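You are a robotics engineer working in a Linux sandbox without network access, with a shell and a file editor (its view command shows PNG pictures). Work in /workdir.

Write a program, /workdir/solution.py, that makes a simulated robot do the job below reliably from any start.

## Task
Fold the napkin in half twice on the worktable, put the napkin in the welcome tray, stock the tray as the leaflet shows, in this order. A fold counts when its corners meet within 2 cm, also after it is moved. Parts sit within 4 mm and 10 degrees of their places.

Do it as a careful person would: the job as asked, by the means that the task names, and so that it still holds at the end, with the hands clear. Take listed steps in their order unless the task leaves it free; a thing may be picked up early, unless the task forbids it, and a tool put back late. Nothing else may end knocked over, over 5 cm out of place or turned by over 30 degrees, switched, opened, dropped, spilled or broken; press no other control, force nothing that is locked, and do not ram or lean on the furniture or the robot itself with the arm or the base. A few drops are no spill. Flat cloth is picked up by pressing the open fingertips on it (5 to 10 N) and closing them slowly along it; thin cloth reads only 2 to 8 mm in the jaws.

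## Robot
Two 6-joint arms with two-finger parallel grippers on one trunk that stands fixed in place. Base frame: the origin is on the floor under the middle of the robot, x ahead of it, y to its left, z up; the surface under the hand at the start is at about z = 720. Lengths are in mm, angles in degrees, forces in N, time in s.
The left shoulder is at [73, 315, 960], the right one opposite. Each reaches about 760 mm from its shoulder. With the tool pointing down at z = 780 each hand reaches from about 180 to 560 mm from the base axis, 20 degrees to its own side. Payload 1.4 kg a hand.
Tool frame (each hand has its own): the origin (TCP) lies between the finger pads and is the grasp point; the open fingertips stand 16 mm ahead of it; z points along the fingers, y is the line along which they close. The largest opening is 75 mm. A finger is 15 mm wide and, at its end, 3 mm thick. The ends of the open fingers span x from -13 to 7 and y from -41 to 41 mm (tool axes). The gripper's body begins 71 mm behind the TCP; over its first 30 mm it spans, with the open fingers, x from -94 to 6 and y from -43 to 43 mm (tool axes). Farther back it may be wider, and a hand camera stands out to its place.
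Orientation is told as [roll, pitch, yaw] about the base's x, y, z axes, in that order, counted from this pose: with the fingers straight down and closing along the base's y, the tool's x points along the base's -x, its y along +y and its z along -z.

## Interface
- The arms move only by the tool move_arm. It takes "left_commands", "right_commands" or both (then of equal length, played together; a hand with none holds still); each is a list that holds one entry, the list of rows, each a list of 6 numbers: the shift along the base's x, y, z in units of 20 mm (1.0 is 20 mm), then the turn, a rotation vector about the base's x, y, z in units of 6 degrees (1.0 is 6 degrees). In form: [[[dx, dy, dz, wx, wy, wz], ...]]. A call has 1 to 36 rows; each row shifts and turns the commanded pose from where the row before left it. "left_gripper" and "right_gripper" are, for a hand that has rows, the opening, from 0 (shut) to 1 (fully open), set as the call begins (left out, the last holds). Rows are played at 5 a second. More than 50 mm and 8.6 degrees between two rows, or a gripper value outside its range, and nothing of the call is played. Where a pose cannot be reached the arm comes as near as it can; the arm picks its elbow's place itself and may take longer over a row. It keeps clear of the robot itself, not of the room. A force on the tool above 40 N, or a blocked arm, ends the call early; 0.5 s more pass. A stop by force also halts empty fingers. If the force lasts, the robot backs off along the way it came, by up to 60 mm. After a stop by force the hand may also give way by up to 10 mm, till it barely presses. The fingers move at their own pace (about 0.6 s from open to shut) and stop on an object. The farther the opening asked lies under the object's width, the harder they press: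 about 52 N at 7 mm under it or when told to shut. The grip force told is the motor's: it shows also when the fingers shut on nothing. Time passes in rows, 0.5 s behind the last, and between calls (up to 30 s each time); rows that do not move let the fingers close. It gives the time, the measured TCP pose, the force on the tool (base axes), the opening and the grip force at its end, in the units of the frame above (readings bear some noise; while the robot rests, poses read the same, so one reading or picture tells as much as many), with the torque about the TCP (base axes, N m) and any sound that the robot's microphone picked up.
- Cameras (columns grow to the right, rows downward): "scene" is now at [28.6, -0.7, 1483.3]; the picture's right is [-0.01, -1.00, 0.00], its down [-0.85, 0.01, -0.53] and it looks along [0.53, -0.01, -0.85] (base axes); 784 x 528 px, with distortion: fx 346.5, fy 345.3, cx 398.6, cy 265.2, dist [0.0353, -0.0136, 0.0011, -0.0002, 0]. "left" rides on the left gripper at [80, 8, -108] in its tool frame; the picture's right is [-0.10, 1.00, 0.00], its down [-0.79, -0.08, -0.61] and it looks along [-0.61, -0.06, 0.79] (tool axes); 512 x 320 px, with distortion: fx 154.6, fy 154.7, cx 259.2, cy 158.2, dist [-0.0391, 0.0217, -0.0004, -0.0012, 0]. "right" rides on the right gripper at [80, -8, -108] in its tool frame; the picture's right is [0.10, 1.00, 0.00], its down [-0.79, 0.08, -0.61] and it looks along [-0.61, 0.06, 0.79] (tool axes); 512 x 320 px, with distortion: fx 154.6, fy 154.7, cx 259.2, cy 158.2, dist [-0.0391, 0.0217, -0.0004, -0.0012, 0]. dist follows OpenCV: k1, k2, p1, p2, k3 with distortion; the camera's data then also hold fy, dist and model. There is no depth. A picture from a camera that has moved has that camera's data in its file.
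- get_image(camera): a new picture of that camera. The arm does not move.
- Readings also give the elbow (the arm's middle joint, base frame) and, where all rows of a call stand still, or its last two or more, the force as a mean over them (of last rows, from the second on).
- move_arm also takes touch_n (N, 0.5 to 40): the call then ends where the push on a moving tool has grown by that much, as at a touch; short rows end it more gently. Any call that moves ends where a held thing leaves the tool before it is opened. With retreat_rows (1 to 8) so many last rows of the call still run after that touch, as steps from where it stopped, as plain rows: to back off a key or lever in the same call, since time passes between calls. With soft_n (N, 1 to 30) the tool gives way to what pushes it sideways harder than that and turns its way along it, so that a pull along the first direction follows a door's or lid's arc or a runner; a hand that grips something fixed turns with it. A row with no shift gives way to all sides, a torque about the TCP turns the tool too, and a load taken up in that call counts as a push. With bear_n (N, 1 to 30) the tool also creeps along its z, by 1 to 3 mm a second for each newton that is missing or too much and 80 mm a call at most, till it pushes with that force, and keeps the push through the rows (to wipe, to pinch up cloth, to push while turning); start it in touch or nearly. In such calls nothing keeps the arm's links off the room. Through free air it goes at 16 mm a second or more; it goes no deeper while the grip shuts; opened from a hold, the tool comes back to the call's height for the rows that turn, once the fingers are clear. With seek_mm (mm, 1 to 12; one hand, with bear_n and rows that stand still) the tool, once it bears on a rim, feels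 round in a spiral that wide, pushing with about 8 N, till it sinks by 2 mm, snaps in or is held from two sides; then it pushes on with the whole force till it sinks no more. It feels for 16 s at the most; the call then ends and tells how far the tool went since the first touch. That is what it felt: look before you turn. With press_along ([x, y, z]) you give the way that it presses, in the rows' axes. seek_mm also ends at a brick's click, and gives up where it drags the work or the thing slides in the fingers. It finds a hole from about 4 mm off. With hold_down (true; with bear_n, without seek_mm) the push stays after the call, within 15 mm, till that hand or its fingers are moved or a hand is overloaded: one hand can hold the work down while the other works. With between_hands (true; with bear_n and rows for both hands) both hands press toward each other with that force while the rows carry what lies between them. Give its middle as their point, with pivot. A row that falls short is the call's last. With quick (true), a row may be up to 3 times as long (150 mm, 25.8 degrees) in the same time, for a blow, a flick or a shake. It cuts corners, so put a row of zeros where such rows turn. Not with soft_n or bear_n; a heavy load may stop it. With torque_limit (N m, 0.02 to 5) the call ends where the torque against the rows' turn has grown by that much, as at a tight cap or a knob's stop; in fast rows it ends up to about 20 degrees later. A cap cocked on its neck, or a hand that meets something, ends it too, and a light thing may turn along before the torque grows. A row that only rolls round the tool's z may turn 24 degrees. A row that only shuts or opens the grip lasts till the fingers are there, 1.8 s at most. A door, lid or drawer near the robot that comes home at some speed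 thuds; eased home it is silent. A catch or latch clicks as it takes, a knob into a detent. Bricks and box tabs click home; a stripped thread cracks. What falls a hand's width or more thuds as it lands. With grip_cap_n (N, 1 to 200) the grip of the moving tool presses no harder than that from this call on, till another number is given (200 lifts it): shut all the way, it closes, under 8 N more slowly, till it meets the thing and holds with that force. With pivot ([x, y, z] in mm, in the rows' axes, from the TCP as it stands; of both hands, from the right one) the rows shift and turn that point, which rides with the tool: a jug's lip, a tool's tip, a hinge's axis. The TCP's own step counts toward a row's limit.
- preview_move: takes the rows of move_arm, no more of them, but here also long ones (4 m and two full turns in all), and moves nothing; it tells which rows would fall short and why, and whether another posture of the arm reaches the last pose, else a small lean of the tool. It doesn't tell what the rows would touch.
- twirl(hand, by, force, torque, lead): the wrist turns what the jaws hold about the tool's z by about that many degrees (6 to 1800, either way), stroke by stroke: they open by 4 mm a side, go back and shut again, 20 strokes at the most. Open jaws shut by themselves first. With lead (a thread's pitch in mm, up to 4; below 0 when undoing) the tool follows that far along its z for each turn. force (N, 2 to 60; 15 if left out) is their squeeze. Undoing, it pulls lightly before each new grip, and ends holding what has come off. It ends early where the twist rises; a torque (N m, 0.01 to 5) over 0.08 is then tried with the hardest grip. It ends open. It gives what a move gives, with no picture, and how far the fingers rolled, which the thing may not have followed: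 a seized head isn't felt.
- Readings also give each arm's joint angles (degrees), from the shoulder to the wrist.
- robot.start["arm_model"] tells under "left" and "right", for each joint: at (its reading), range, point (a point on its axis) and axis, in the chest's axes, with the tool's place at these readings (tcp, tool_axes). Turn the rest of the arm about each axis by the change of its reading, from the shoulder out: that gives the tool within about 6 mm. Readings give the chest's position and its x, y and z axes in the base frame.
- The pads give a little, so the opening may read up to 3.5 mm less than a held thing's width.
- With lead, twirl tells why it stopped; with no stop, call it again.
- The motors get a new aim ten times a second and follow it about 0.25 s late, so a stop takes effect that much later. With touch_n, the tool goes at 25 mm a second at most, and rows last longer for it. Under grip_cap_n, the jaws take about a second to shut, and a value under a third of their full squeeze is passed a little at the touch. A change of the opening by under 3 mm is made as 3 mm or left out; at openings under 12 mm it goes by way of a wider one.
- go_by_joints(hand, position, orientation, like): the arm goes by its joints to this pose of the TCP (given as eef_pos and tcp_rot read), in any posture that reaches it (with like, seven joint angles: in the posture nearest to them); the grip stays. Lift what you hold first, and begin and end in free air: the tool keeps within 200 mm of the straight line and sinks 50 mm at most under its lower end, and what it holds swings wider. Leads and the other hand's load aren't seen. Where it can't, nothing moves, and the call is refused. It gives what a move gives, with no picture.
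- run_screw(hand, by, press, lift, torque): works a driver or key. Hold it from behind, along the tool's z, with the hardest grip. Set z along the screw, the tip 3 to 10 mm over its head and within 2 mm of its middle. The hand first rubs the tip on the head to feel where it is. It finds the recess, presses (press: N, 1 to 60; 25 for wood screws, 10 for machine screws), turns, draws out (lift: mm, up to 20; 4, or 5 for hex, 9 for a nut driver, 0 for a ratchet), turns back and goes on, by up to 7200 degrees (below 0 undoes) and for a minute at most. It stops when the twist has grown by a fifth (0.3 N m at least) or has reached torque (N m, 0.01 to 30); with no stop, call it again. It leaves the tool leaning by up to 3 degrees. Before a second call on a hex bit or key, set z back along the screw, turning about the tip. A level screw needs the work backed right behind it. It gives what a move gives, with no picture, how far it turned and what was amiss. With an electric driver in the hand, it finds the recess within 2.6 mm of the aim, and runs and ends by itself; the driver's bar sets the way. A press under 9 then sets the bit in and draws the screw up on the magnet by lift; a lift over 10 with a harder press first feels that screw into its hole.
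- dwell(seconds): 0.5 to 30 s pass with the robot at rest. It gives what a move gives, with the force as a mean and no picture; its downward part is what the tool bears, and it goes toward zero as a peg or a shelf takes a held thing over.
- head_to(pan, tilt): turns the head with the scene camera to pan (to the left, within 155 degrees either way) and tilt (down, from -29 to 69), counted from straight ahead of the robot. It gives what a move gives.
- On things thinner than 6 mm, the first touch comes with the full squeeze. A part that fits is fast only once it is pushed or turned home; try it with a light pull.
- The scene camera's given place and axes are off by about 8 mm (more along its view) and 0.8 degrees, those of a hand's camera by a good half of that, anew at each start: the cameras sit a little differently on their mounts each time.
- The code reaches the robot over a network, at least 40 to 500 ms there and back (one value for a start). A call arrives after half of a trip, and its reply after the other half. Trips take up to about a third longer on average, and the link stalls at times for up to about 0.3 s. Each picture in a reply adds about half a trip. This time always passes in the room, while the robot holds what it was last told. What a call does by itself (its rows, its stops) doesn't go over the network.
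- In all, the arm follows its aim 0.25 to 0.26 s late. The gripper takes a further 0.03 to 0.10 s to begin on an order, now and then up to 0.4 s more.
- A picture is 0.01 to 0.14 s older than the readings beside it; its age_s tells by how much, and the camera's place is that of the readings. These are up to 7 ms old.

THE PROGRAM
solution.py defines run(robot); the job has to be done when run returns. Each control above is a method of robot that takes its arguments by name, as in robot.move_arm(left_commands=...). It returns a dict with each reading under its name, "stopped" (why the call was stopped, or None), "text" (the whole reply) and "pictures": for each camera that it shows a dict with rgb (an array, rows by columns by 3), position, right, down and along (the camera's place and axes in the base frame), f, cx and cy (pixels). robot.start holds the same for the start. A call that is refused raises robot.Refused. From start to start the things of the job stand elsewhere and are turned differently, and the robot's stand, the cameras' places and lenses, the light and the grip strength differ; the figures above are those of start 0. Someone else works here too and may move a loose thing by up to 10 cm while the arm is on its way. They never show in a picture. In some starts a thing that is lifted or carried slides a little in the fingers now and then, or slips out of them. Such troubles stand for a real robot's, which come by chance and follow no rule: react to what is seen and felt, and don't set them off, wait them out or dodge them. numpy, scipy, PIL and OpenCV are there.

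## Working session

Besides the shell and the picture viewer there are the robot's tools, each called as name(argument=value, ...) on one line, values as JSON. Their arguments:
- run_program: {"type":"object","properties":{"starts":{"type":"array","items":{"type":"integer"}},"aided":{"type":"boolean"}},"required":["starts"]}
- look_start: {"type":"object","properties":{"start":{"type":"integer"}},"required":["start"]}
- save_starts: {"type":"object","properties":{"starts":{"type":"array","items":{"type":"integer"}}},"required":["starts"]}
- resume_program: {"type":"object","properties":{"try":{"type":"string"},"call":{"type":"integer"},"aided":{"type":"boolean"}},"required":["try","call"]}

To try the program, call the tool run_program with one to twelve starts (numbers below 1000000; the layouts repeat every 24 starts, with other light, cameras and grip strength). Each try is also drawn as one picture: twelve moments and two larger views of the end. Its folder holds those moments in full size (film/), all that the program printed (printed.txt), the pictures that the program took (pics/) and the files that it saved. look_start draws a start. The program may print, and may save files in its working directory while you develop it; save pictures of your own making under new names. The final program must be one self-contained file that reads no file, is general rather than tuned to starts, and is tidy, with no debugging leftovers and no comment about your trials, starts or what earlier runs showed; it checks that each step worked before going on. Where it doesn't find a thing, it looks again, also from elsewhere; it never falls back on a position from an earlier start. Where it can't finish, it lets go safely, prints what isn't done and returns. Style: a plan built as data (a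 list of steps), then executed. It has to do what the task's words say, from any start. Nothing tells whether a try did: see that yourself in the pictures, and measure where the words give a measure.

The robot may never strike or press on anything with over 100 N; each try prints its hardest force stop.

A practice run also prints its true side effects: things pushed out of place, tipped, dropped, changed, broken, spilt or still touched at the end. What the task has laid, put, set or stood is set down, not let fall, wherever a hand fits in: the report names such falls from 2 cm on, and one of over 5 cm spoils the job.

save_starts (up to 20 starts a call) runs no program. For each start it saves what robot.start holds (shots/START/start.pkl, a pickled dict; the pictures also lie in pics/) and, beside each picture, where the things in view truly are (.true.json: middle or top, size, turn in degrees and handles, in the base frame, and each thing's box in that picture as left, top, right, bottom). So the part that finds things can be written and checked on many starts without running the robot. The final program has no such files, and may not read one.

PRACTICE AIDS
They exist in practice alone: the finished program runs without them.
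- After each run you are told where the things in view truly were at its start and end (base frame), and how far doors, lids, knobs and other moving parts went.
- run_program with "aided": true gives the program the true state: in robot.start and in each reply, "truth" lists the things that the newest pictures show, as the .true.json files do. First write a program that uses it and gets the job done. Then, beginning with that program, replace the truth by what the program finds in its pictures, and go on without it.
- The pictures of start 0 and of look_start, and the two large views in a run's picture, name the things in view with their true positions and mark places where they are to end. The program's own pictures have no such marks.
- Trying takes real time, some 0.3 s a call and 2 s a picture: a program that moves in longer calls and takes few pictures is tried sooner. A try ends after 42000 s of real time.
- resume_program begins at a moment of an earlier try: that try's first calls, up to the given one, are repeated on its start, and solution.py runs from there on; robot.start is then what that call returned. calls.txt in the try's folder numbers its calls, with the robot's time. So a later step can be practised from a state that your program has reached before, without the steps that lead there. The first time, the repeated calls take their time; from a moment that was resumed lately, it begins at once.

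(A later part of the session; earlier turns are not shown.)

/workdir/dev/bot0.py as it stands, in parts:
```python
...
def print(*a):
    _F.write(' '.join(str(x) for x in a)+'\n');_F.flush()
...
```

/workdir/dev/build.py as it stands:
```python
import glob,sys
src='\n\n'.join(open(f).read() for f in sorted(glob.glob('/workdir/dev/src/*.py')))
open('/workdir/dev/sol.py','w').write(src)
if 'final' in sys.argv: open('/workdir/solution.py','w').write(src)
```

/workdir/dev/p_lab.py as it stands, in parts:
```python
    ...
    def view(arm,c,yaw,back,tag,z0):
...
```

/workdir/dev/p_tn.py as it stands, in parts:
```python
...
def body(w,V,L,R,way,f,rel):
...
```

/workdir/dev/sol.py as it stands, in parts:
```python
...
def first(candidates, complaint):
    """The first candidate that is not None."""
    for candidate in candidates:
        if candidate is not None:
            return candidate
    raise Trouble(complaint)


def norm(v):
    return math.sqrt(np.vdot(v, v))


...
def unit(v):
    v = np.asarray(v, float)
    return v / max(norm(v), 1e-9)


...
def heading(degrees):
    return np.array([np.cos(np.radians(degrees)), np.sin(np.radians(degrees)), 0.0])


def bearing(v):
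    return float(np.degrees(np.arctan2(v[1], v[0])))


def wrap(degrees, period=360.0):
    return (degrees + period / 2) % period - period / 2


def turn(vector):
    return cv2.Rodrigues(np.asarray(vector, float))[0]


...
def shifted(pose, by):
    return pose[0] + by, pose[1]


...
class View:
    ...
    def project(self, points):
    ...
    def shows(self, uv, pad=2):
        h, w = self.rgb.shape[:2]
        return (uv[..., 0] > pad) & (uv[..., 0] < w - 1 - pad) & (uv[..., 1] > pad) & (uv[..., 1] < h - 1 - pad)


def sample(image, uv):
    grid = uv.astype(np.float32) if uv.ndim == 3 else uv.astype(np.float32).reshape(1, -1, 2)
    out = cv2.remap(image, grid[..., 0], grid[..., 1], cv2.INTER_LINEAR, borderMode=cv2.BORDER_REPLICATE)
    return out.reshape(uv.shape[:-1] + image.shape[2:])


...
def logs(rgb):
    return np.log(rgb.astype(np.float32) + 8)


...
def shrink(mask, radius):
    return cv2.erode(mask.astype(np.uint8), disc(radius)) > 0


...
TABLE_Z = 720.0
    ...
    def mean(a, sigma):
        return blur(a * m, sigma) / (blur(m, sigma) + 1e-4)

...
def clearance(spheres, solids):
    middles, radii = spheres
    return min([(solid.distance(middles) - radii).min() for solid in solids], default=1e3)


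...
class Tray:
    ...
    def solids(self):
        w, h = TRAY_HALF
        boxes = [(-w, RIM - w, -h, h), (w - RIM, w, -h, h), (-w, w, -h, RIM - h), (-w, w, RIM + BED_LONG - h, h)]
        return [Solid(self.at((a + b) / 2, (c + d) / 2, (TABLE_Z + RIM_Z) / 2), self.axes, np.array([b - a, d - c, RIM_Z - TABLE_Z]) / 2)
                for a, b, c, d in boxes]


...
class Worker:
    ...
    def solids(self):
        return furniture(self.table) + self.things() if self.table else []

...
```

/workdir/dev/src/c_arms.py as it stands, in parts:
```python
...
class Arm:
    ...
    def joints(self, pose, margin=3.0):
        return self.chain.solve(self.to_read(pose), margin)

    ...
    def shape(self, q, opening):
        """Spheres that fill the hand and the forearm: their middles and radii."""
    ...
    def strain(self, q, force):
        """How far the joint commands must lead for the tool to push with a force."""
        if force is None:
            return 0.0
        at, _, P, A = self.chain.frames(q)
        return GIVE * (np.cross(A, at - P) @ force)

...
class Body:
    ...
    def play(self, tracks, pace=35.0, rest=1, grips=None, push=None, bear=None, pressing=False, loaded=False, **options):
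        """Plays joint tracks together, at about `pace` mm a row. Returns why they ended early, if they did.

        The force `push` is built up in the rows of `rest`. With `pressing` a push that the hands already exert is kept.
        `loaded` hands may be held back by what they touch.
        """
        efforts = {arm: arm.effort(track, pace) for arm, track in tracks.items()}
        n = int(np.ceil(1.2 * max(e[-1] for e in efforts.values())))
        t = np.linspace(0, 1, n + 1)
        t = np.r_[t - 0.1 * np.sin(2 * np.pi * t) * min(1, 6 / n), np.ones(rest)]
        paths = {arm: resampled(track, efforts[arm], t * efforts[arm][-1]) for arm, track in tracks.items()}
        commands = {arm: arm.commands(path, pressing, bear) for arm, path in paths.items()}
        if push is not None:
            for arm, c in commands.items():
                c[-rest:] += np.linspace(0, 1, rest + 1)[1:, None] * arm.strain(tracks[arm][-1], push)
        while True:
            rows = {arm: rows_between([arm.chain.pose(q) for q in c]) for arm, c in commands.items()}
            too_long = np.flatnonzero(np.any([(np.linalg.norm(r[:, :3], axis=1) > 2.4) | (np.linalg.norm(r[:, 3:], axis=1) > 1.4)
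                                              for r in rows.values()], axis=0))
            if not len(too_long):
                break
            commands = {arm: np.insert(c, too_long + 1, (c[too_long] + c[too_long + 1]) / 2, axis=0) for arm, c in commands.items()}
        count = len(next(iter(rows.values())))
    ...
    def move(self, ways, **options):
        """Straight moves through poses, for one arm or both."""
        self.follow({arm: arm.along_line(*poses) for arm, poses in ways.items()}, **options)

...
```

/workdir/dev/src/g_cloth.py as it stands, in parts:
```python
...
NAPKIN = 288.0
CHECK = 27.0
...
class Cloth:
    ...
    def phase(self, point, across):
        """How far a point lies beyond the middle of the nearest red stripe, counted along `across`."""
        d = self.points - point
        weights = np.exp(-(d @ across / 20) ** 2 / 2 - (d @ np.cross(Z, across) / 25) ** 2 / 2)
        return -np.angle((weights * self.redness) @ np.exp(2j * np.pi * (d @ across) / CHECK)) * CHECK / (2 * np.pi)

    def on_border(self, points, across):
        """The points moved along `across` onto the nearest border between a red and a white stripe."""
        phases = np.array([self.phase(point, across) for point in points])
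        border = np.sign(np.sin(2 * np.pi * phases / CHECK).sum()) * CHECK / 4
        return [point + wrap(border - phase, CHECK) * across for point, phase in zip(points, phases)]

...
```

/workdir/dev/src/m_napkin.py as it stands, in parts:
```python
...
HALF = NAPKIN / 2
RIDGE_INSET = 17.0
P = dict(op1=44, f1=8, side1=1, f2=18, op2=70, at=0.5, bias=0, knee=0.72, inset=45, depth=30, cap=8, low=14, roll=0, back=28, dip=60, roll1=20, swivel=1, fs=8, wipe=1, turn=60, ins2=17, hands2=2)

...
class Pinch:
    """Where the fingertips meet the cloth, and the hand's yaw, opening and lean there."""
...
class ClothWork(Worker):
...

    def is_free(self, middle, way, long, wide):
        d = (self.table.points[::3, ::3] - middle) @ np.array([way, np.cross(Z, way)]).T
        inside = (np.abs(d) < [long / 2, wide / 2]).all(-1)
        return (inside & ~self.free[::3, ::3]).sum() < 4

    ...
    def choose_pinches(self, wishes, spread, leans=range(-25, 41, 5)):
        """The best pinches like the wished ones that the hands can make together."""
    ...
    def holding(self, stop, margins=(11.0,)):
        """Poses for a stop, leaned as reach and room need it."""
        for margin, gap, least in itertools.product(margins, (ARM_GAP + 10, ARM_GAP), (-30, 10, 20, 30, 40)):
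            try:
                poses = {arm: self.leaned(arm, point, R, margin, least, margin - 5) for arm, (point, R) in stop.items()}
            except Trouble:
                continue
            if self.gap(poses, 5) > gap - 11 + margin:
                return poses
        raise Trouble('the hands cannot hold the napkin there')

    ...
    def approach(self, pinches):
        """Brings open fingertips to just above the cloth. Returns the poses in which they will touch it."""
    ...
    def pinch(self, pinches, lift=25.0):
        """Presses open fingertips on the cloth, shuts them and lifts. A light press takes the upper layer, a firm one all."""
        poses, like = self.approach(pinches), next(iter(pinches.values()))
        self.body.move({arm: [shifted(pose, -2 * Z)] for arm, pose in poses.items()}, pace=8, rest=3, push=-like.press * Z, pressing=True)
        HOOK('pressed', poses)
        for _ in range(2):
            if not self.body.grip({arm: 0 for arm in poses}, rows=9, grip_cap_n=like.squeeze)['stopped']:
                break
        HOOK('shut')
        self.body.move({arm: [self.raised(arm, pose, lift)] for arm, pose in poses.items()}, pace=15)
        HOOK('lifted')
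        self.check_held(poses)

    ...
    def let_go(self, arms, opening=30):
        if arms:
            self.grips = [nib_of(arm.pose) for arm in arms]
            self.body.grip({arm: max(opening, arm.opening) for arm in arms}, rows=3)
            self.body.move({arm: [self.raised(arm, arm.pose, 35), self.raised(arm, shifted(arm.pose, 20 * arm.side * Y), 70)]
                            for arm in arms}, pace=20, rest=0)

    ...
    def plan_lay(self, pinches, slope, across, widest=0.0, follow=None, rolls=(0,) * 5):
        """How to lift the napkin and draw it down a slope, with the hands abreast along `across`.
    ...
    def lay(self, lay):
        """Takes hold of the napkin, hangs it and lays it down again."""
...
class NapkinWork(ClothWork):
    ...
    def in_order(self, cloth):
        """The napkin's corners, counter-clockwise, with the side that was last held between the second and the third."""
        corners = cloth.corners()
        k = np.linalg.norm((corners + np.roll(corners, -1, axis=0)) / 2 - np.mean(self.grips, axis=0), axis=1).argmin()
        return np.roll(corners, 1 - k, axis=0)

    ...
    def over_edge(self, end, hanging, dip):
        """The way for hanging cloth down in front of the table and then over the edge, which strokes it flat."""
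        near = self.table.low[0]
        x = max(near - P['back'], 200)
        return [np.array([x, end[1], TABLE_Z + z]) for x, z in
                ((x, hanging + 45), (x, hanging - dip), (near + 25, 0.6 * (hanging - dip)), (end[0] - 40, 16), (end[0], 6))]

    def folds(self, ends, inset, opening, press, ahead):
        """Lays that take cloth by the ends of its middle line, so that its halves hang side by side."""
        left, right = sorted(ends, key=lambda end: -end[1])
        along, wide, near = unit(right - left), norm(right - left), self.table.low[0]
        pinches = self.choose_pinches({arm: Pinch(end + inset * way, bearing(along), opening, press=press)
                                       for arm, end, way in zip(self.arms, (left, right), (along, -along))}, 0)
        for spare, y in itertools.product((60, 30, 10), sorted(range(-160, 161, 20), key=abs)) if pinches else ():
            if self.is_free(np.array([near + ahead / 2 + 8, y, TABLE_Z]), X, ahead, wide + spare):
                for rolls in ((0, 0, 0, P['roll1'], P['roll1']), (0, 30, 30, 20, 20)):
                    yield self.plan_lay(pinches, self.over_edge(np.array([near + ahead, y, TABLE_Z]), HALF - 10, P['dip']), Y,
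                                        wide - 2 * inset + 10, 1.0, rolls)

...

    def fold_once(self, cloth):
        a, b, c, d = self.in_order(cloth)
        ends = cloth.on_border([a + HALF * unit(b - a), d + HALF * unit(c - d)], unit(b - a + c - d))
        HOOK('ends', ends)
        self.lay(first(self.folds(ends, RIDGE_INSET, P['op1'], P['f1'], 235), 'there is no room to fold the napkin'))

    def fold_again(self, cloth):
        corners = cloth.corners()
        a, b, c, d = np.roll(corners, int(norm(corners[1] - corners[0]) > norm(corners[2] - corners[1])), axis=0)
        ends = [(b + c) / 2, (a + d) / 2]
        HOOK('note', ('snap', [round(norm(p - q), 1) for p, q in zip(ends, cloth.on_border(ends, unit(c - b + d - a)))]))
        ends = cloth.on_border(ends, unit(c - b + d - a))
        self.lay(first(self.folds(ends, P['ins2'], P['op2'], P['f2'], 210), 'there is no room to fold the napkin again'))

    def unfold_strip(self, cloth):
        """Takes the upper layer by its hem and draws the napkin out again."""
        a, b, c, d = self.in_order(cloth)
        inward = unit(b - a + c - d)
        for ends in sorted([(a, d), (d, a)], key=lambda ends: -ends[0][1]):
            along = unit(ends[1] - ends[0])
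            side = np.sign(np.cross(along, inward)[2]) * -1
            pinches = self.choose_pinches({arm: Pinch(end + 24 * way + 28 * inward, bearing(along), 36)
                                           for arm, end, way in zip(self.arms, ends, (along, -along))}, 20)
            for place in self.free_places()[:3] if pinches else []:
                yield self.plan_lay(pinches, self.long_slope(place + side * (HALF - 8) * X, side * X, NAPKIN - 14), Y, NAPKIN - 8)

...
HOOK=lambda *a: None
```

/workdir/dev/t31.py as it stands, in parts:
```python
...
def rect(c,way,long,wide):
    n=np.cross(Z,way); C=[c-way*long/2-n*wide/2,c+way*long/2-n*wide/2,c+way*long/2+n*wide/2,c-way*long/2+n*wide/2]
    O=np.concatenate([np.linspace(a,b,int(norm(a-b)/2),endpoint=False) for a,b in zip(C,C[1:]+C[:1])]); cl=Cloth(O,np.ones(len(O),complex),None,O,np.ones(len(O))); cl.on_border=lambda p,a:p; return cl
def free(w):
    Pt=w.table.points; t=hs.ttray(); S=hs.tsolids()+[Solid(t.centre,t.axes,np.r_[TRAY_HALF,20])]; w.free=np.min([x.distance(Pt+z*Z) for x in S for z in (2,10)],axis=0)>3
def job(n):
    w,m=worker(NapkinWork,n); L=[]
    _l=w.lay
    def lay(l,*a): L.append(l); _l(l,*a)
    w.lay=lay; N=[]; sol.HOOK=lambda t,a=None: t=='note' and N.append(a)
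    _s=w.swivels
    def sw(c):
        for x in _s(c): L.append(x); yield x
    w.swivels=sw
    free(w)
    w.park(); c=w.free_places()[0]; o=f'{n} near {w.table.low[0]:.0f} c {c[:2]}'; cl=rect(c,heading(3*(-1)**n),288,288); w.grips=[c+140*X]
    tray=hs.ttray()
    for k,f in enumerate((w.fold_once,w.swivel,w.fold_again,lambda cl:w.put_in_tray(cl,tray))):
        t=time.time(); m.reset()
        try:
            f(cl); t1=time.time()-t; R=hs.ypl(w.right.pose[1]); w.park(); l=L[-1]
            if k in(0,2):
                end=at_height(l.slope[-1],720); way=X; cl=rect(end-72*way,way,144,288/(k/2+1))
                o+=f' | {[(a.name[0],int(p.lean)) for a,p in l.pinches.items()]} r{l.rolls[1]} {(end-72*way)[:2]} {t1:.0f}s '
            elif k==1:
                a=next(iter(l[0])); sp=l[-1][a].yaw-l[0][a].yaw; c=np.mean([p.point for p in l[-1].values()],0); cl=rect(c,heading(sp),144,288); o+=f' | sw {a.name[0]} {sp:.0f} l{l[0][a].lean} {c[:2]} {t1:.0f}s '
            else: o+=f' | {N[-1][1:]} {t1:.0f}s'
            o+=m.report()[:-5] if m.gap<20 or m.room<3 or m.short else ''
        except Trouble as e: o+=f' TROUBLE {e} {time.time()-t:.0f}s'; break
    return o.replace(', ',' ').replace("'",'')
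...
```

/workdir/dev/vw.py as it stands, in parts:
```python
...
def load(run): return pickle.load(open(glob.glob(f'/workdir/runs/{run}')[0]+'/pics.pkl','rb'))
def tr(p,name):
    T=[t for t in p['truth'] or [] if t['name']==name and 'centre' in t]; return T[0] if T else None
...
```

View /workdir/dev/a.png

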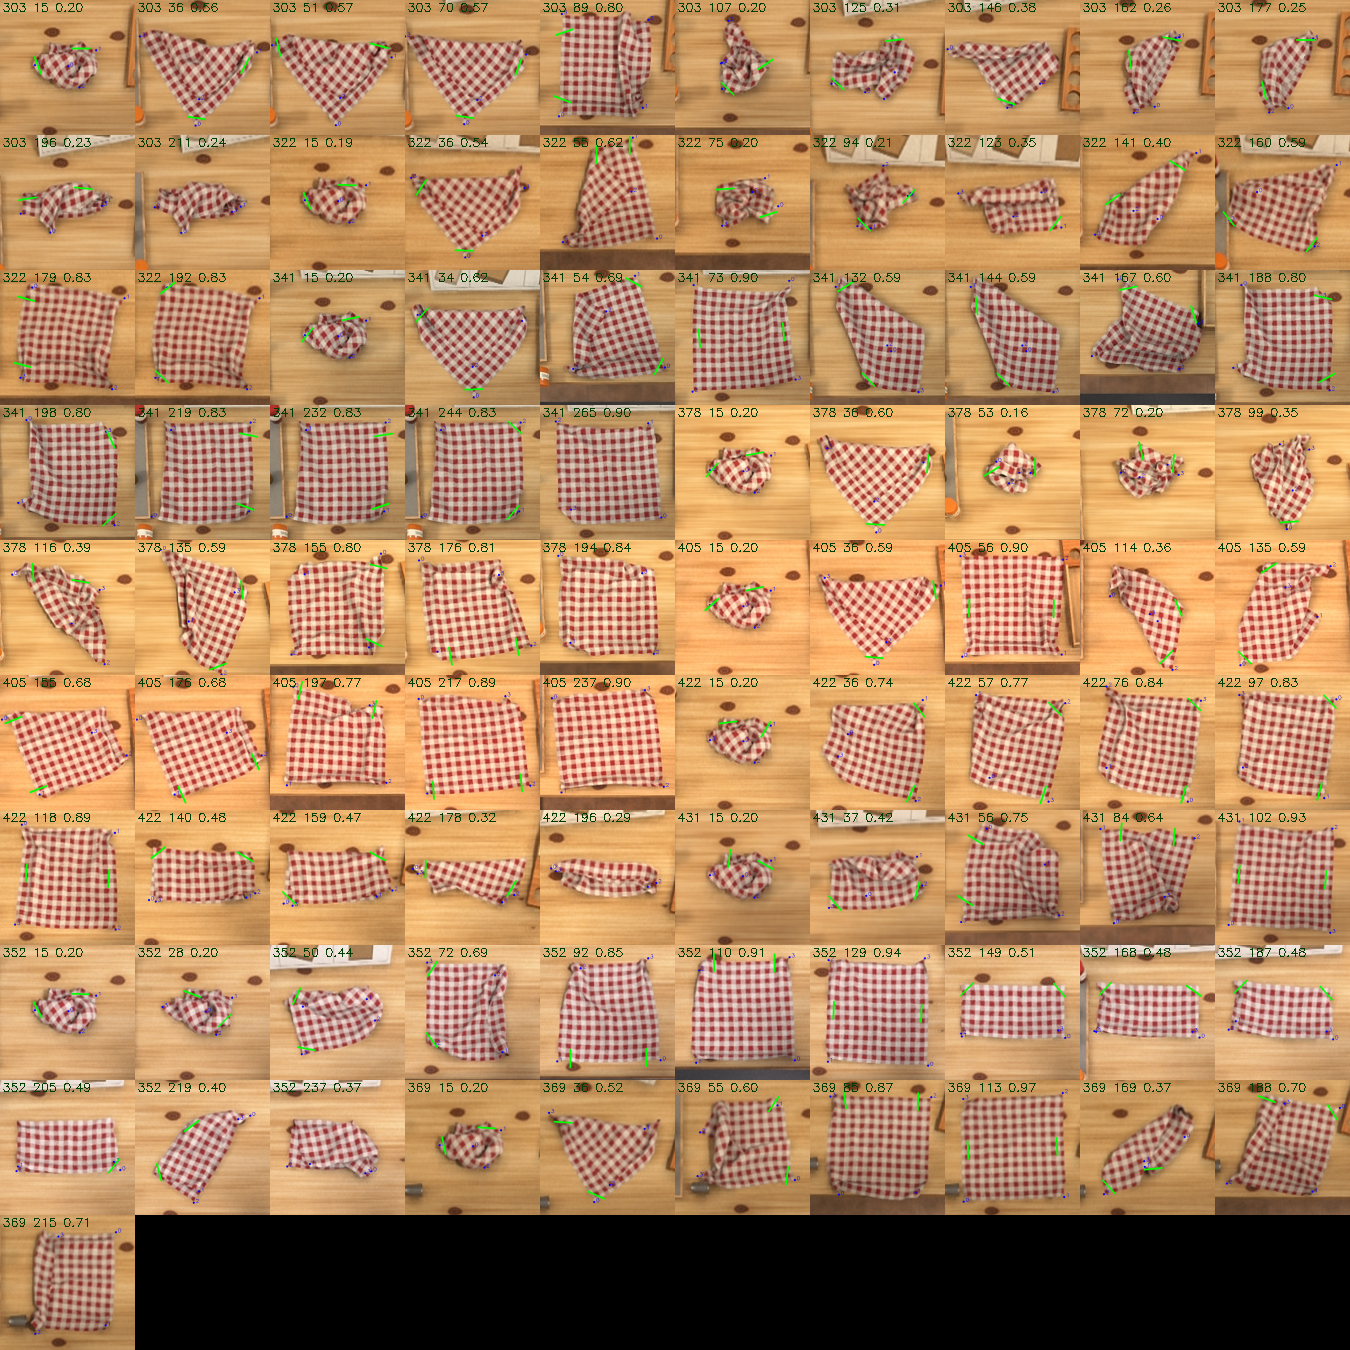

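```bash
cd /workdir/runs; for d in 288 303 322 378 431 385 352; do echo "== $d"; grep -vE "look|NAP" 058_start$d/log.txt | grep -B7 -E "TROUBLE (stopped in row [0-9]+ \((left|right) hand\): the held|the hands cannot hold|a hand fell short of its way \[(29|30|')|the napkin is not)" | grep -vE "SEE|SAVED|CYCLE|pressed|stopped stopped" | sed -e 's/array//g; s/  */ /g; s/\. /  /g' | cut -c1-190; done | head -90
```

```text
== 288
[116 303s 1153r] PLAN [(([541., 187., 720.]), 58, 0, 50.0), (([321., 17., 720.]), -22, 0, 50.0)]
[125 328s 1269r] grip left 1.5 51.9N nib [542.1 189.2 715.7] [57.7 -0.3 0.1] F [-5.2 1.2 8.3] right 1.2 3.8N nib [326.7 25.1 718.9] [-22.3 0.2 2.3] F [-0.2 -0.3 11.2]
[126 330s 1287r] ! stopped in row 5 (right hand): the held thing left the tool; the commanded pose is now the measured one
[127 331s 1294r] grip left 29.6 0.0N nib [538.9 188.6 741.2] [57.7 -0.4 1.2] F [ 2  0.6 -0.1] right 29.6 0.0N nib [317.8 4.7 743.4] [-22.3 0.5 -2.9] F [-0.3 1  -0.6]
[128 333s 1297r] TROUBLE stopped in row 5 (right hand): the held thing left the tool; the commanded pose is now the measured one [29.6, 29.6]
--
[150 398s 1576r] PLAN [(([403., 118., 720.]), -24, 0, 50.0), (([ 509., -107., 720.]), 76, 0, 50.0)]
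[159 424s 1695r] grip left 2.4 13.8N nib [402  116.9 717.8] [-23.6 -0.3 -0.7] F [-1.5 0.2 11.5] right 2.6 11.4N nib [ 504.9 -106.5 719  ] [76  0.3 1  ] F [3.8 2.2 8.5]
[160 425s 1710r] lifted l open 2.0 sq 12.4 off [ 6.2 -4.1 23.1] F [ 0.3 0.6 -1.7] r open 2.6 sq 11.4 off [ 4.1 0.9 27.7] F [-1  0.2 -1.4]
[165 443s 1822r] grip left 29.9 0.1N nib [294.5 181.2 721  ] [-49  -1.3 -0.9] F [ 0.4 -0.8 2.2] right 29.4 0.1N nib [299  -64.5 720.5] [51  -1.7 -0.6] F [3.1 2.2 9.1]
[166 444s 1829r] ! right hand out of reach, approached as far as the arm can: row 1 (row 1: the arm would meet the other arm; short by 20.0 mm and 1.0 degrees)
[166 444s 1829r] TROUBLE a hand fell short of its way [29.9, 29.6]
== 303
[32 74s 286r] grip left 29.6 0.0N nib [620.2 108.5 732  ] [-92  6.2 20.3] F [-7  3.5 2.5] right 29.8 0.1N nib [ 614.9 -164.6 728.5] [-24.4 16  12.5] F [-8  -1  0.8]
[36 85s 305r] PLAN [(([395., -11., 720.]), -7, 15, 50.0), (([ 543., -149., 720.]), 62, 5, 50.0)]
[45 105s 376r] grip left 0.6 54.4N nib [393.7 -11  717.4] [-7.9 14.6 -0  ] F [-2.9 2.7 9.8] right 1.6 54.1N nib [ 546.2 -149.8 719.4] [62.4 5.1 -1.4] F [ 2.8 1.7 10.2]
[46 107s 387r] lifted l open 0.6 sq 54.1 off [ 0.7 -0.5 24.6] F [-0.4 0.7 -2  ] r open 1.6 sq 54.0 off [ 0.3 3.5 27.9] F [-0.9 0  -2  ]
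[47 108s 392r] grip left 29.5 0.1N nib [395.3 -11.1 744.7] [-7.2 15.2 -0.2] F [ 0  -0.3 -2.6] right 29.7 0.1N nib [ 543.1 -145.2 748.3] [61.7 6.4 1.2] F [ 2.8 1.8 -1.7]
[48 110s 393r] TROUBLE the napkin is not in the fingers [29.5, 29.7]
--
[89 224s 902r] PLAN [(([374., 59., 720.]), -21, 40, 46), (([563., 53., 720.]), 19, 30, 46)]
[99 249s 974r] grip left 1.6 54.2N nib [376.9 51.6 718.8] [-20.2 41.6 -1.8] F [-2.5 1.4 8.9] right 1.6 53.8N nib [566.5 50.1 719.9] [18.6 31.2 -1.3] F [-2.5 -2.5 5.6]
[100 251s 984r] lifted l open 1.6 sq 54.3 off [ 0.7 6  24.3] F [-1.4 0.7 -3.3] r open 1.6 sq 54.8 off [-1.3 4.4 25.9] F [ 7.1 5.5 -0.9]
[101 255s 1008r] ! stopped in row 15 (left hand): the held thing left the tool; the commanded pose is now the measured one
[103 260s 1036r] grip left 30.0 0.0N nib [356.2 107.4 989.7] [-70.8 26  7.2] F [-0.3 0.3 -0.2] right 29.7 0.0N nib [476  -25.5 739.1] [-8  29.5 10.6] F [0.9 0.3 2  ]
[104 262s 1045r] TROUBLE stopped in row 15 (left hand): the held thing left the tool; the commanded pose is now the measured one [30.0, 29.7]
--
[158 409s 1715r] grip right 30.4 0.1N nib [ 593.1 -146.2 728.1] [-19.9 12.2 9  ] F [-2.1 0.2 1.2]
[162 417s 1728r] PLAN [(([551., -25., 720.]), -84, 40, 50.0), (([ 609., -143., 720.]), -11, 20, 50.0)]
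[171 437s 1788r] grip left 0.0 36.4N nib [555.7 -21.8 716.2] [-83.8 41.1 -0  ] F [-3.9 2.6 8.9] right 3.2 54.0N nib [ 602.4 -142.6 719.2] [-10.5 18.8 -0.6] F [ 3.9 1.7 12  ]
[172 439s 1797r] lifted l open 0.0 sq 36.7 off [-0  0.9 23.1] F [ 2.8 -1.4 -2.5] r open 3.2 sq 54.1 off [-10.2 -3.8 13.6] F [-1.7 -0.1 -1.5]
[173 440s 1803r] grip left 30.0 0.1N nib [549.5 -23.6 742.9] [-83.1 39.6 -0.8] F [ 0.5 0  -1  ] right 30.2 0.1N nib [ 600.3 -147  735.9] [-11.3 18  -1  ] F [5.6 2.9 0.2]
[174 442s 1810r] TROUBLE the napkin is not in the fingers [30.0, 30.2]
--
[196 504s 2107r] PLAN [(([612., 77., 720.]), 9, 30, 50.0), (([641., -80., 720.]), -6, 35, 50.0)]
[205 522s 2173r] grip left 1.8 53.6N nib [614.9 66.2 712.8] [ 9.3 31.3 -1.5] F [-5.5 1.9 9.9] right 0.1 43.7N nib [641.2 -77.8 718.6] [-5.8 36  -0.5] F [-0.2 0.9 11.8]
[206 524s 2190r] lifted l open 1.8 sq 54.0 off [-6.5 5  21  ] F [-3  1.4 -1.5] r open 0.1 sq 43.9 off [-2.3 1.7 18.5] F [-2.4 -0.9 -1.7]
[207 526s 2197r] grip left 29.8 0.1N nib [605.1 82.9 742.5] [ 9.5 28.4 1  ] F [-3.5 0.3 -1.3] right 30.1 0.1N nib [638.9 -79.1 739.3] [-5.4 34.4 0.5] F [ 0.8 0.6 -2.5]
[208 527s 2200r] TROUBLE the napkin is not in the fingers [29.8, 30.1]
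== 322
[51 134s 597r] grip left 30.4 0.1N nib [335.5 46.4 717.6] [35.5 -2.2 0.4] F [0.4 1.4 2.4] right 29.9 0.2N nib [ 337  -166.9 721.2] [53.9 -2  0.4] F [2.2 2  6.6]
[55 144s 619r] PLAN [(([566., -12., 720.]), -90, 40, 50.0), (([ 592., -104., 720.]), 90, 40, 50.0)]
[65 168s 706r] grip left 2.6 50.2N nib [560.8 -20.7 719.3] [-88.9 42.9 -1.8] F [-4.8 2.5 10.4] right 1.6 59.0N nib [582  -99  718.4] [87.2 42.2 3.8] F [ 1.4 -1.7 11.8]
[66 170s 725r] lifted l open 2.6 sq 50.2 off [ 5.9 4.8 21.3] F [-0.1 -0.7 -1.4] r open 1.6 sq 58.7 off [ 6.5 1  24  ] F [ 4  2.5 -0.6]
[71 188s 859r] grip left 29.6 0.3N nib [477.3 69.8 731.7] [-17  23.2 -13.9] F [-0.1 -0.8 1.7] right 29.6 0.0N nib [474.8 -63  735.1] [11.5 22.6 15.1] F [0.4 1.5 1.8]
[72 190s 870r] TROUBLE the hands cannot hold the napkin there [29.4, 29.6]
== 378
[36 80s 286r] PLAN [(([343., 47., 720.]), -4, 15, 50.0), (([ 513., -100., 720.]), 86, 0, 50.0)]
[43 97s 353r] grip left 1.1 48.9N nib [341.1 47.5 716.2] [-3.5 14.6 0.4] F [-1.1 1.4 11.5] right 6.8 33.8N nib [ 517.9 -102.3 718.7] [85.8 -0.1 -1.2] F [-1.2 0.3 12.3]
[44 98s 370r] lifted l open 1.1 sq 48.3 off [ 2  -0.8 26.6] F [-0.1 0  -2.5] r open 3.2 sq 13.2 off [-11.2 -0.6 17.9] F [ 0.9 0.5 -2.1]
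[47 106s 434r] ! stopped in row 4 (left hand): the held thing left the tool; the commanded pose is now the measured one
[49 114s 482r] grip left 29.9 0.0N nib [ 522.1 148.4 1056.1] [-34.6 34.6 9.2] F [ 1.2 -0.4 1.3] right 30.2 0.0N nib [424.8 51.7 739.8] [21.6 34.5 -1.2] F [1  0.5 2  ]
[50 115s 490r] TROUBLE stopped in row 4 (left hand): the held thing left the tool; the commanded pose is now the measured one [29.9, 30.2]
== 431
[56 136s 612r] PLAN [(([506., 95., 720.]), -32, 20, 46), (([336., 126., 720.]), 148, -15, 46)]
[67 170s 707r] grip left 1.9 46.5N nib [506.9 87.1 719.8] [-31.4 20.7 -0.9] F [-3.6 2  10.1] right 2.2 9.8N nib [336.3 116.4 722.8] [149.3 -16.8 1.9] F [-0.1 3.7 13.4]
[68 172s 720r] lifted l open 1.9 sq 46.0 off [-0.2 5.3 20.8] F [-0.6 -0.4 -2.5] r open 2.1 sq 9.0 off [ 1  -0.5 17.5] F [ 0.6 0.5 -2  ]
[72 190s 843r] ! left hand out of reach, approached as far as the arm can: row 26 (row 26: the arm would meet the robot's body; short by 4.0 mm and 0.0 degrees)
[73 191s 851r] grip left 30.1 0.0N nib [289.9 74.4 730.5] [ 7.7 5.9 -7.4] F [-0.7 0.7 0.9] right 30.2 0.0N nib [289.4 -74.4 723.2] [21.1 9.3 3.3] F [0.3 0.3 1.1]
[74 192s 856r] ! right hand out of reach, approached as far as the arm can: row 2 (row 2: the arm would meet the other arm; short by 7.0 mm and 2.0 degrees)
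[74 192s 856r] TROUBLE a hand fell short of its way [30.1, 30.2]
== 385
[142 360s 1369r] PLAN [(([395., -3., 723.]), 0, 0, 34)]
[144 368s 1377r] ! right hand out of reach, approached as far as the arm can: row 23 (row 23: the arm would meet the other arm; short by 15.0 mm and 0.0 degrees)
[156 388s 1433r] grip right 1.1 55.3N nib [394.3 -0.2 719  ] [ 0.3 -0.1 0.9] F [ 2.5 2.1 11.2]
[157 390s 1451r] lifted r open 1.1 sq 54.2 off [ 0.3 -6.6 21.9] F [ 0  -1  -2.8]
[159 396s 1488r] ! right hand out of reach, approached as far as the arm can: row 7 (row 7: the arm would meet the other arm; short by 10.0 mm and 3.0 degrees)
[161 405s 1543r] grip right 30.0 0.0N nib [427.2 -53.4 741.2] [-3.8 12.5 36.1] F [-2.2 -1.5 2  ]
[162 407s 1553r] TROUBLE a hand fell short of its way [' self.follow({arm: arm.along_line(*poses) for arm, poses in ways.items()}, **options)', ' ~~~~~~~~~~~^^^^^^^^^^^^^^^^^^^^^^^^^^^^^^^^^
== 352
[15 27s 47r] PLAN [(([415., 124., 720.]), -63, 30, 50.0), (([459., 3., 720.]), -2, 5, 50.0)]
[22 49s 145r] grip left 1.7 59.8N nib [414.8 116.7 721.1] [-63.5 32.4 -1.9] F [-3.3 2.2 12.9] right 1.2 1.6N nib [454.8 -9.9 722.5] [-1.9 4  -2.4] F [-5.2 -5.9 13.5]
[23 50s 159r] lifted l open 1.7 sq 59.9 off [ 4.7 5.3 27.5] F [ 0.3 0.2 -3.5] r open 0.9 sq 0.1 off [ 4.1 8.3 20.9] F [-1  -1.4 -2  ]
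[24 52s 168r] grip left 29.6 0.1N nib [418.7 130.3 747.1] [-63.5 29.4 2  ] F [ 0.5 0.8 -2.4] right 29.9 0.1N nib [462.9 11.3 742.1] [-2.1 5.8 1.8] F [-2.3 -1.3 -1.2]
[25 53s 177r] TROUBLE the napkin is not in the fingers [29.6, 29.9]
```

```bash
cd /workdir/dev; cat >> src/g_cloth.py <<'E'


def stripe_phase(view, point, across):
    """How far a point lies beyond the middle of the nearest red stripe, counted along `across`."""
    s, t = np.meshgrid(np.arange(-54, 54.5, 1.0), np.arange(-30, 30.5, 1.5))
    uv = view.project(point + s[..., None] * across + t[..., None] * np.cross(Z, across))
    L = logs(sample(view.rgb.astype(np.float32), uv))
    red, yellow = L[..., 0] - L[..., 1], L[..., 1] - L[..., 2]
    cloth = shrink(view.shows(uv) & (yellow < np.percentile(yellow, 30) + 0.12) & (L[..., 0] > np.median(L[..., 0]) - 0.6), 1)
    weights = (cloth * np.cos(np.pi * s / 108))[..., None]
    angles = 2 * np.pi * s / CHECK
    waves = np.stack([np.cos(angles), np.sin(angles), np.ones_like(s)], -1) * weights
    a, b, _ = np.linalg.lstsq(waves.reshape(-1, 3), (red[..., None] * weights).ravel(), rcond=None)[0]
    return -np.arctan2(b, a) * CHECK / (2 * np.pi), math.hypot(a, b)
E
python build.py; cat > t52.py <<'E'
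from vw import *
np.set_printoptions(precision=1,suppress=True,linewidth=200)
for r in sys.argv[1:]:
  L=load(r)
  for i,p in enumerate(L):
    if p.get('what')=='spread' and 'ends' in p and 'pinches' in p or p.get('what')=='swivel':
        oc=np.array(tr(p,'napkin')['own_corners']); o=f"{r[-3:]} {p['n']}"
        for q,pin in zip([q for q in L[i+1:i+4] if q['tag'] in('left','right')],p['pinches']):
            u=heading(pin.yaw+90); two=oc[np.argsort(np.abs((oc-pin.point)@heading(pin.yaw)))[:2]]
            if p['what']=='swivel': two=oc[:2]
            if u[0]<0: u=-u
            two=two[np.argsort(two@u)]
            h=3.5 if p['what']=='swivel' else 2
            ph,amp=stripe_phase(q['view'],pin.point+h*Z,u); mid=(two.mean(0)-pin.point)@u
            o+=f" | phase {ph:5.1f} amp {amp:.2f} mid {mid:5.1f} len {(two[1]-two[0])@u:.0f} phase@mid {wrap(ph+mid,CHECK):5.1f} near+144 {wrap(ph+(two[0]-pin.point)@u+144,CHECK):5.1f}"
        print(o)
E
python t52.py 059_start288 058_start288 058_start315 058_start341 058_start369 058_start385 058_start405 058_start431 058_start352 058_start422
```

```text
288 2 | phase  -7.2 amp 0.28 mid  -1.3 len 279 phase@mid  -8.5 near+144  -4.0 | phase  -7.5 amp 0.24 mid   1.9 len 293 phase@mid  -5.6 near+144  -8.1
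288 36 | phase  -8.2 amp 0.27 mid  -4.3 len 284 phase@mid -12.5 near+144 -10.7 | phase  -6.4 amp 0.19 mid  -4.3 len 284 phase@mid -10.7 near+144  -8.9
288 54 | phase  -7.2 amp 0.28 mid  -1.4 len 279 phase@mid  -8.6 near+144  -4.0 | phase  -7.4 amp 0.24 mid   1.8 len 293 phase@mid  -5.6 near+144  -8.1
288 196 | phase   5.2 amp 0.27 mid   0.9 len 281 phase@mid   6.2 near+144   9.5 | phase   6.6 amp 0.24 mid  -5.0 len 279 phase@mid   1.6 near+144   6.3
315 77 | phase   6.0 amp 0.24 mid  -1.4 len 295 phase@mid   4.6 near+144   1.4 | phase   5.8 amp 0.27 mid   5.2 len 264 phase@mid  11.0 near+144  -3.8
315 145 | phase   5.8 amp 0.25 mid  -1.5 len 293 phase@mid   4.2 near+144   1.6 | phase   5.8 amp 0.27 mid   0.4 len 287 phase@mid   6.3 near+144   6.7
315 183 | phase   5.7 amp 0.25 mid  -4.8 len 285 phase@mid   0.9 near+144   2.2 | phase   5.5 amp 0.27 mid   1.0 len 250 phase@mid   6.5 near+144  -1.4
315 238 | phase   5.5 amp 0.25 mid  -3.8 len 285 phase@mid   1.7 near+144   3.1 | phase   5.5 amp 0.27 mid   0.5 len 289 phase@mid   6.1 near+144   5.6
341 73 | phase   6.5 amp 0.22 mid  -0.2 len 295 phase@mid   6.3 near+144   2.9 | phase   6.3 amp 0.28 mid  -7.3 len 258 phase@mid  -1.0 near+144 -13.0
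369 113 | phase  -7.7 amp 0.26 mid  -2.5 len 286 phase@mid -10.2 near+144  -9.1 | phase  -8.7 amp 0.26 mid   3.9 len 293 phase@mid  -4.8 near+144  -7.3
385 99 | phase   7.0 amp 0.23 mid  -5.5 len 288 phase@mid   1.6 near+144   1.6 | phase   5.8 amp 0.29 mid  -4.3 len 280 phase@mid   1.5 near+144   5.4
405 56 | phase  -7.9 amp 0.28 mid   2.8 len 278 phase@mid  -5.1 near+144  -0.1 | phase  -6.6 amp 0.25 mid   5.1 len 267 phase@mid  -1.5 near+144   8.9
431 102 | phase  -7.5 amp 0.28 mid   1.9 len 292 phase@mid  -5.6 near+144  -7.7 | phase  -7.4 amp 0.23 mid  -0.7 len 293 phase@mid  -8.1 near+144 -10.4
352 129 | phase  -7.1 amp 0.24 mid  -5.0 len 281 phase@mid -12.1 near+144  -8.6 | phase  -6.4 amp 0.29 mid  -2.5 len 287 phase@mid  -8.8 near+144  -8.5
422 118 | phase   7.1 amp 0.25 mid  -5.6 len 282 phase@mid   1.5 near+144   4.7 | phase   6.7 amp 0.23 mid  -6.7 len 272 phase@mid  -0.0 near+144   7.8
```

```bash
cd /workdir/dev; python - <<'E'
s=open('src/g_cloth.py').read(); s=s[:s.index("\n\ndef stripe_phase")]; open('src/g_cloth.py','w').write(s)
s=open('src/c_arms.py').read()
s=s.replace("arm.strain(tracks[arm][-1], push)","arm.strain(tracks[arm][-1], push[arm])").replace("The force `push` is built up in the rows of `rest`.","The forces in `push` are built up in the rows of `rest`.")
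open('src/c_arms.py','w').write(s)
s=open('src/m_napkin.py').read()
s=s.replace("push=-like.press * Z, pressing=True)","push={arm: -pinch.press * Z for arm, pinch in pinches.items()}, pressing=True)")
s=s.replace("least, margin - 5) for arm","least, max(margin - 5, 0)) for arm")
s=s.replace("turn=60, ins2=17, hands2=2)","ins2=14, hands2=2, op2c=40, f2c=18)").replace("op2=70","op2=44")
a=s.index("    def folds("); b=s.index("    def fold_once(")
s=s[:a]+'''    def folds(self, wishes, wide, ahead):
        """Lays that take cloth by its middle line, so that its halves hang side by side."""
        near, points = self.table.low[0], [wish.point for wish in wishes]
        for arms in [self.arms] if len(wishes) > 1 else [self.arms[1:], self.arms[:1]]:
            pinches = self.choose_pinches(dict(zip(arms, sorted(wishes, key=lambda wish: -wish.point[1]))), 0, range(-25 if len(wishes) > 1 else 10, 41, 5))
            for spare, y in itertools.product((60, 30, 10), sorted(range(-160, 161, 20), key=abs)) if pinches else ():
                if self.is_free(np.array([near + ahead / 2 + 8, y, TABLE_Z]), X, ahead, wide + spare):
                    for rolls in ((0, 0, 0, P['roll1'], P['roll1']), (0, 30, 30, 20, 20)):
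                        yield self.plan_lay(pinches, self.over_edge(np.array([near + ahead, y, TABLE_Z]), HALF - 10, P['dip']), Y,
                                            (len(wishes) > 1) * (norm(points[0] - points[-1]) + 10), 1.0, rolls)

    def second_folds(self, closed, free):
        """The lays for a strip whose middle line runs from its closed side to its free one."""
        across = unit(free - closed)
        wishes = [Pinch(closed + P['ins2'] * across, bearing(across), P['op2c'], press=P['f2c']),
                  Pinch(free - P['ins2'] * across, bearing(across), P['op2'], press=P['f2'])]
        if P['hands2'] == 1:
            wishes = [Pinch((closed + free) / 2, bearing(across), P['op2'], press=P['f2'])]
        return self.folds(wishes, HALF, 210)

    def swivels(self, middle, along):
        """Ways for a hand to turn the strip on the table under its fingertips, so that it points away from the robot."""
        choices = []
        for skew, way, x, y in itertools.product((0, 15, 30), (1, -1), range(160, 211, 15), range(-140, 141, 20)):
            place, spin = np.array([self.table.low[0] + x, y, TABLE_Z]), wrap(bearing(X) - bearing(along), 180) % 180 - 180 * (way < 0) - way * skew
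            choices.append((norm(place - middle) + abs(spin) + 3 * skew + 0.5 * abs(y) + x, place, spin))
        for _, place, spin in sorted(choices, key=lambda choice: choice[0]):
            stops = [(middle + t * (place - middle), bearing(along) + t * spin) for t in np.linspace(0, 1, 7)]
            across = HALF / 2 * heading(stops[-1][1] + 90)
            if all(self.is_free(point, heading(yaw), NAPKIN + 12, HALF + 12, 15) for point, yaw in stops[:1:-1]):
                for arm, flip, lean in itertools.product(self.arms[::-1], (90, -90), (0, 10, 20, 30)):
                    way = [Pinch(point, yaw + flip, 72, lean) for point, yaw in stops]
                    if all(self.can_press(arm, pinch) for pinch in way[::-1]):
                        yield (arm, way) if any(self.second_folds(place + across, place - across)) else None
                        break

    def can_press(self, arm, pinch):
        q = arm.joints(shifted(pinch.pose, -8 * Z), margin=9)
        return q is not None and clearance(arm.shape(q, pinch.opening), self.solids()) > 5

    def swivel(self, cloth):
        a, b, c, d = self.in_order(cloth)
        arm, way = first(self.swivels(cloth.middle, unit(c - b + d - a)), 'there is no room to turn the napkin')
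        HOOK('plan', {arm: way[0]})
        pose = self.approach({arm: way[0]})[arm]
        self.body.move({arm: [pose]}, pace=8, rest=3, push={arm: -P['fs'] * Z}, pressing=True)
        self.body.move({arm: [pinch.pose for pinch in way[1:]]}, pace=14, bear=-P['fs'] * Z)
        self.let_go([arm])
        self.grips = [way[-1].point + turn(np.radians(way[-1].yaw - way[0].yaw) * Z) @ ((b + c) / 2 - way[0].point)]

'''+s[b:]
s=s.replace('''        self.lay(first(self.folds(ends, RIDGE_INSET, P['op1'], P['f1'], 235), 'there is no room to fold the napkin'))''','''        along = unit(ends[1] - ends[0])
        wishes = [Pinch(end + RIDGE_INSET * way, bearing(along), P['op1'], press=P['f1']) for end, way in zip(ends, (along, -along))]
        self.lay(first(self.folds(wishes, NAPKIN, 235), 'there is no room to fold the napkin'))''')
a=s.index("    def fold_again("); b=s.index("    def unfold_strip(")
s=s[:a]+'''    def fold_again(self, cloth):
        a, b, c, d = self.in_order(cloth)
        ends = cloth.on_border([(b + c) / 2, (a + d) / 2], unit(c - b + d - a))
        HOOK('note', ('snap', [round(norm(p - q), 1) for p, q in zip(ends, [(b + c) / 2, (a + d) / 2])]))
        self.lay(first(self.second_folds(*ends), 'there is no room to fold the napkin again'))

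'''+s[b:]
s=s.replace('''    def is_free(self, middle, way, long, wide):''','''    def is_free(self, middle, way, long, wide, spare=4):''').replace("(inside & ~self.free[::3, ::3]).sum() < 4","(inside & ~self.free[::3, ::3]).sum() < spare")
s=s.replace("HALF + 12, 15)","HALF + 12)")
open('src/m_napkin.py','w').write(s)
s=open('t31.py').read()
s=s.replace("a=next(iter(l[0])); sp=l[-1][a].yaw-l[0][a].yaw; c=np.mean([p.point for p in l[-1].values()],0); cl=rect(c,heading(sp),144,288); o+=f' | sw {a.name[0]} {sp:.0f} l{l[0][a].lean} {c[:2]} {t1:.0f}s '",
 "a,l=l; sp=l[-1].yaw-l[0].yaw; c=l[-1].point; cl=rect(c,heading(sp),144,288); o+=f' | sw {a.name[0]} {sp:.0f} l{l[0].lean} {c[:2]} {t1:.0f}s '")
open('t31.py','w').write(s)
E
python build.py; time python t31.py 0 1 2 3 4 5 7 8 9 10 15 18 20 21 22 23 | cut -c1-300;  P="dict(hands2=1)" python t31.py 0 2 9 23 | cut -c1-300
```

```text
multiprocessing.pool.RemoteTraceback: 
"""
Traceback (most recent call last):
  File "/workdir/dev/t31.py", line 25, in job
    f(cl); t1=time.time()-t; R=hs.ypl(w.right.pose[1]); w.park(); l=L[-1]
    ~^^^^
  File "/workdir/dev/sol.py", line 1475, in swivel
    arm, way = first(self.swivels(cloth.middle, unit(c - b + d - a)), 'there is no room to turn the napkin')
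                     ~~~~~~~~~~~~^^^^^^^^^^^^^^^^^^^^^^^^^^^^^^^^^^^
TypeError: job.<locals>.sw() takes 1 positional argument but 2 were given
"""

The above exception was the direct cause of the following exception:

Traceback (most recent call last):
  File "/workdir/dev/t31.py", line 36, in <module>
    if __name__=='__main__': print('\n'.join(Pool(2).map(job,[int(a) for a in sys.argv[1:]],1)))
                                             ~~~~~~~~~~~^^^^^^^^^^^^^^^^^^^^^^^^^^^^^^^^^^^^^^
TypeError: job.<locals>.sw() takes 1 positional argument but 2 were given

real	0m11.800s
user	0m21.330s
sys	0m1.084s
multiprocessing.pool.RemoteTraceback: 
"""
Traceback (most recent call last):
  File "/workdir/dev/t31.py", line 25, in job
    f(cl); t1=time.time()-t; R=hs.ypl(w.right.pose[1]); w.park(); l=L[-1]
    ~^^^^
  File "/workdir/dev/sol.py", line 1475, in swivel
    arm, way = first(self.swivels(cloth.middle, unit(c - b + d - a)), 'there is no room to turn the napkin')
                     ~~~~~~~~~~~~^^^^^^^^^^^^^^^^^^^^^^^^^^^^^^^^^^^
TypeError: job.<locals>.sw() takes 1 positional argument but 2 were given
"""

The above exception was the direct cause of the following exception:

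Traceback (most recent call last):
  File "/workdir/dev/t31.py", line 36, in <module>
    if __name__=='__main__': print('\n'.join(Pool(2).map(job,[int(a) for a in sys.argv[1:]],1)))
                                             ~~~~~~~~~~~^^^^^^^^^^^^^^^^^^^^^^^^^^^^^^^^^^^^^^
TypeError: job.<locals>.sw() takes 1 positional argument but 2 were given
```

```bash
cd /workdir/dev; sed -i 's/def sw(c):/def sw(*c):/; s/for x in _s(c)/for x in _s(*c)/' t31.py; time python t31.py 0 1 2 3 4 5 7 8 9 10 15 18 20 21 22 23 2>&1 | tail -18| cut -c1-300;  P="dict(hands2=1)" python t31.py 0 2 9 23 2>&1 | tail -5 | cut -c1-300
```

```text
0 near 260 c [428.  46.] | [(l 5) (r 5)] r0 [423.  40.] 0s  | sw r 90 l10 [420.  40.] 0s  | [(l -25) (r 35)] r30 [398.  60.] 1s  | (-14 1.0 20 -27) 0s
1 near 260 c [428. -58.] | [(l 5) (r 5)] r0 [423. -40.] 0s  | sw r 90 l0 [420. -60.] 1s  | [(l 35) (r -25)] r30 [398. -60.] 1s gap 50  room -14 (left cam vs 14@[369. 155. 759.] nib [374.  35. 662.] in [fold_again lay]) j3 36 short 0  | (-90 1.0 20 -89) 0s
2 near 310 c [478.  76.] | [(l 5) (r 5)] r0 [473.  60.] 0s  | sw l -90 l10 [485.  20.] 45s  | [(l -25) (r 30)] r0 [448.  60.] 1s  | (-22 1.0 20 -33) 0s
3 near 260 c [428.   0.] | [(l 5) (r 5)] r0 [423.   0.] 0s  | sw r 90 l0 [420.   0.] 0s  | [(l 35) (r 40)] r30 [398.   0.] 0s  | (-56 1.0 20 -59) 0s
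4 near 310 c [478. -52.] | [(l 5) (r 5)] r0 [473. -40.] 0s  | sw r 90 l0 [470. -80.] 42s  | [(l 40) (r 30)] r0 [448.  40.] 1s  | (-24 1.0 20 -36) 0s
5 near 260 c [428.  34.] | [(l 5) (r 5)] r0 [423.  20.] 0s  | sw r 90 l0 [420.  20.] 1s  | [(l -25) (r 30)] r30 [398.  80.] 1s gap 37  room -3 (left body vs 13@[415. 288. 757.] nib [361. 142. 750.] in [fold_again lay carry move]) j3 37 short 0  | (-90 1.0 20 -88) 0s
7 near 310 c [ 478. -176.] TROUBLE there is no room to fold the napkin 1s
8 near 260 c [ 428. -112.] | [(l 5) (r 5)] r0 [423. -80.] 0s  | sw r 90 l0 [ 420. -100.] 1s  | [(l 30) (r -25)] r30 [398. -60.] 1s gap 41  room 0 (left cam vs 13@[420. 140. 757.] nib [394. -19. 693.] in [fold_again lay pinch move]) j3 42 short 0  | (-109 1.0 20 -106) 0s
9 near 310 c [ 478. -128.] | [(l 10) (r 0)] r0 [ 473. -140.] 0s  | sw r 90 l0 [ 470. -140.] 1s  | [(l 40) (r 30)] r0 [ 448. -140.] 1s  | (-106 1.0 20 -102) 0s
10 near 310 c [478. -16.] | [(l 5) (r 5)] r0 [473.   0.] 0s  | sw r 90 l10 [470. -20.] 13s  | [(l 35) (r -25)] r0 [448. -60.] 1s  | (-97 1.0 20 -92) 0s
15 near 310 c [478. -44.] | [(l 5) (r 5)] r0 [473. -40.] 0s  | sw r 90 l10 [470. -60.] 1s  | [(l 40) (r 30)] r0 [448. -60.] 1s gap 38  room 1 (left cam vs 9@[382. 152. 753.] nib [396.   2. 752.] in [fold_again lay carry move]) j3 39 short 0  | (-94 1.0 20 -92) 0s
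18 near 260 c [428.  42.] | [(l 5) (r 5)] r0 [423.  40.] 0s  | sw r 90 l10 [420.   0.] 10s  | [(l 40) (r 30)] r30 [398.   0.] 0s  | (-76 1.0 20 -78) 0s
20 near 310 c [466. -62.] | [(l 5) (r 5)] r0 [473. -60.] 0s  | sw r -75 l0 [470. -60.] 4s  | [(l 40) (r 30)] r0 [ 448. -140.] 2s gap 38  room -6 (left cam vs 9@[401. 195. 753.] nib [411.  26. 674.] in [fold_again lay pinch move]) j3 40 short 0  | (-93 1.0 20 -83) 0s
21 near 260 c [428.  94.] | [(l 5) (r 5)] r0 [423.  60.] 0s  | sw r 90 l10 [420.  60.] 0s  | [(l -25) (r 35)] r30 [398.  60.] 1s  | (-84 1.0 20 -85) 0s
22 near 310 c [478. -12.] | [(l 5) (r 5)] r0 [473.   0.] 0s  | sw r 90 l10 [470. -20.] 12s  | [(l 35) (r -25)] r0 [448. -60.] 1s  | (-100 1.0 20 -97) 0s
23 near 260 c [428. -12.] | [(l 5) (r 5)] r0 [423.   0.] 0s  | sw r 90 l0 [420.   0.] 0s  | [(l 35) (r 40)] r30 [398. -20.] 1s  | (-14 1.0 20 -24) 0s
0 near 260 c [428.  46.] | [(l 5) (r 5)] r0 [423.  40.] 0s  | sw r 90 l10 [420.  40.] 0s  | [(r 10)] r0 [398.   0.] 0s  | (-14 1.0 20 -28) 0s
2 near 310 c [478.  76.] | [(l 5) (r 5)] r0 [473.  60.] 0s  | sw r 90 l20 [470.  60.] 0s  | [(r 20)] r0 [448.   0.] 0s  | (-22 1.0 20 -34) 0s
9 near 310 c [ 478. -128.] | [(l 10) (r 0)] r0 [ 473. -140.] 0s  | sw r 90 l0 [ 470. -140.] 0s  | [(r 10)] r0 [448. -80.] 0s  | (-106 1.0 20 -102) 0s
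23 near 260 c [428. -12.] | [(l 5) (r 5)] r0 [423.   0.] 0s  | sw r 90 l0 [420.   0.] 0s  | [(r 10)] r0 [398.   0.] 0s  | (-14 1.0 20 -24) 0s
real	1m32.906s
user	2m53.176s
sys	0m1.215s
```

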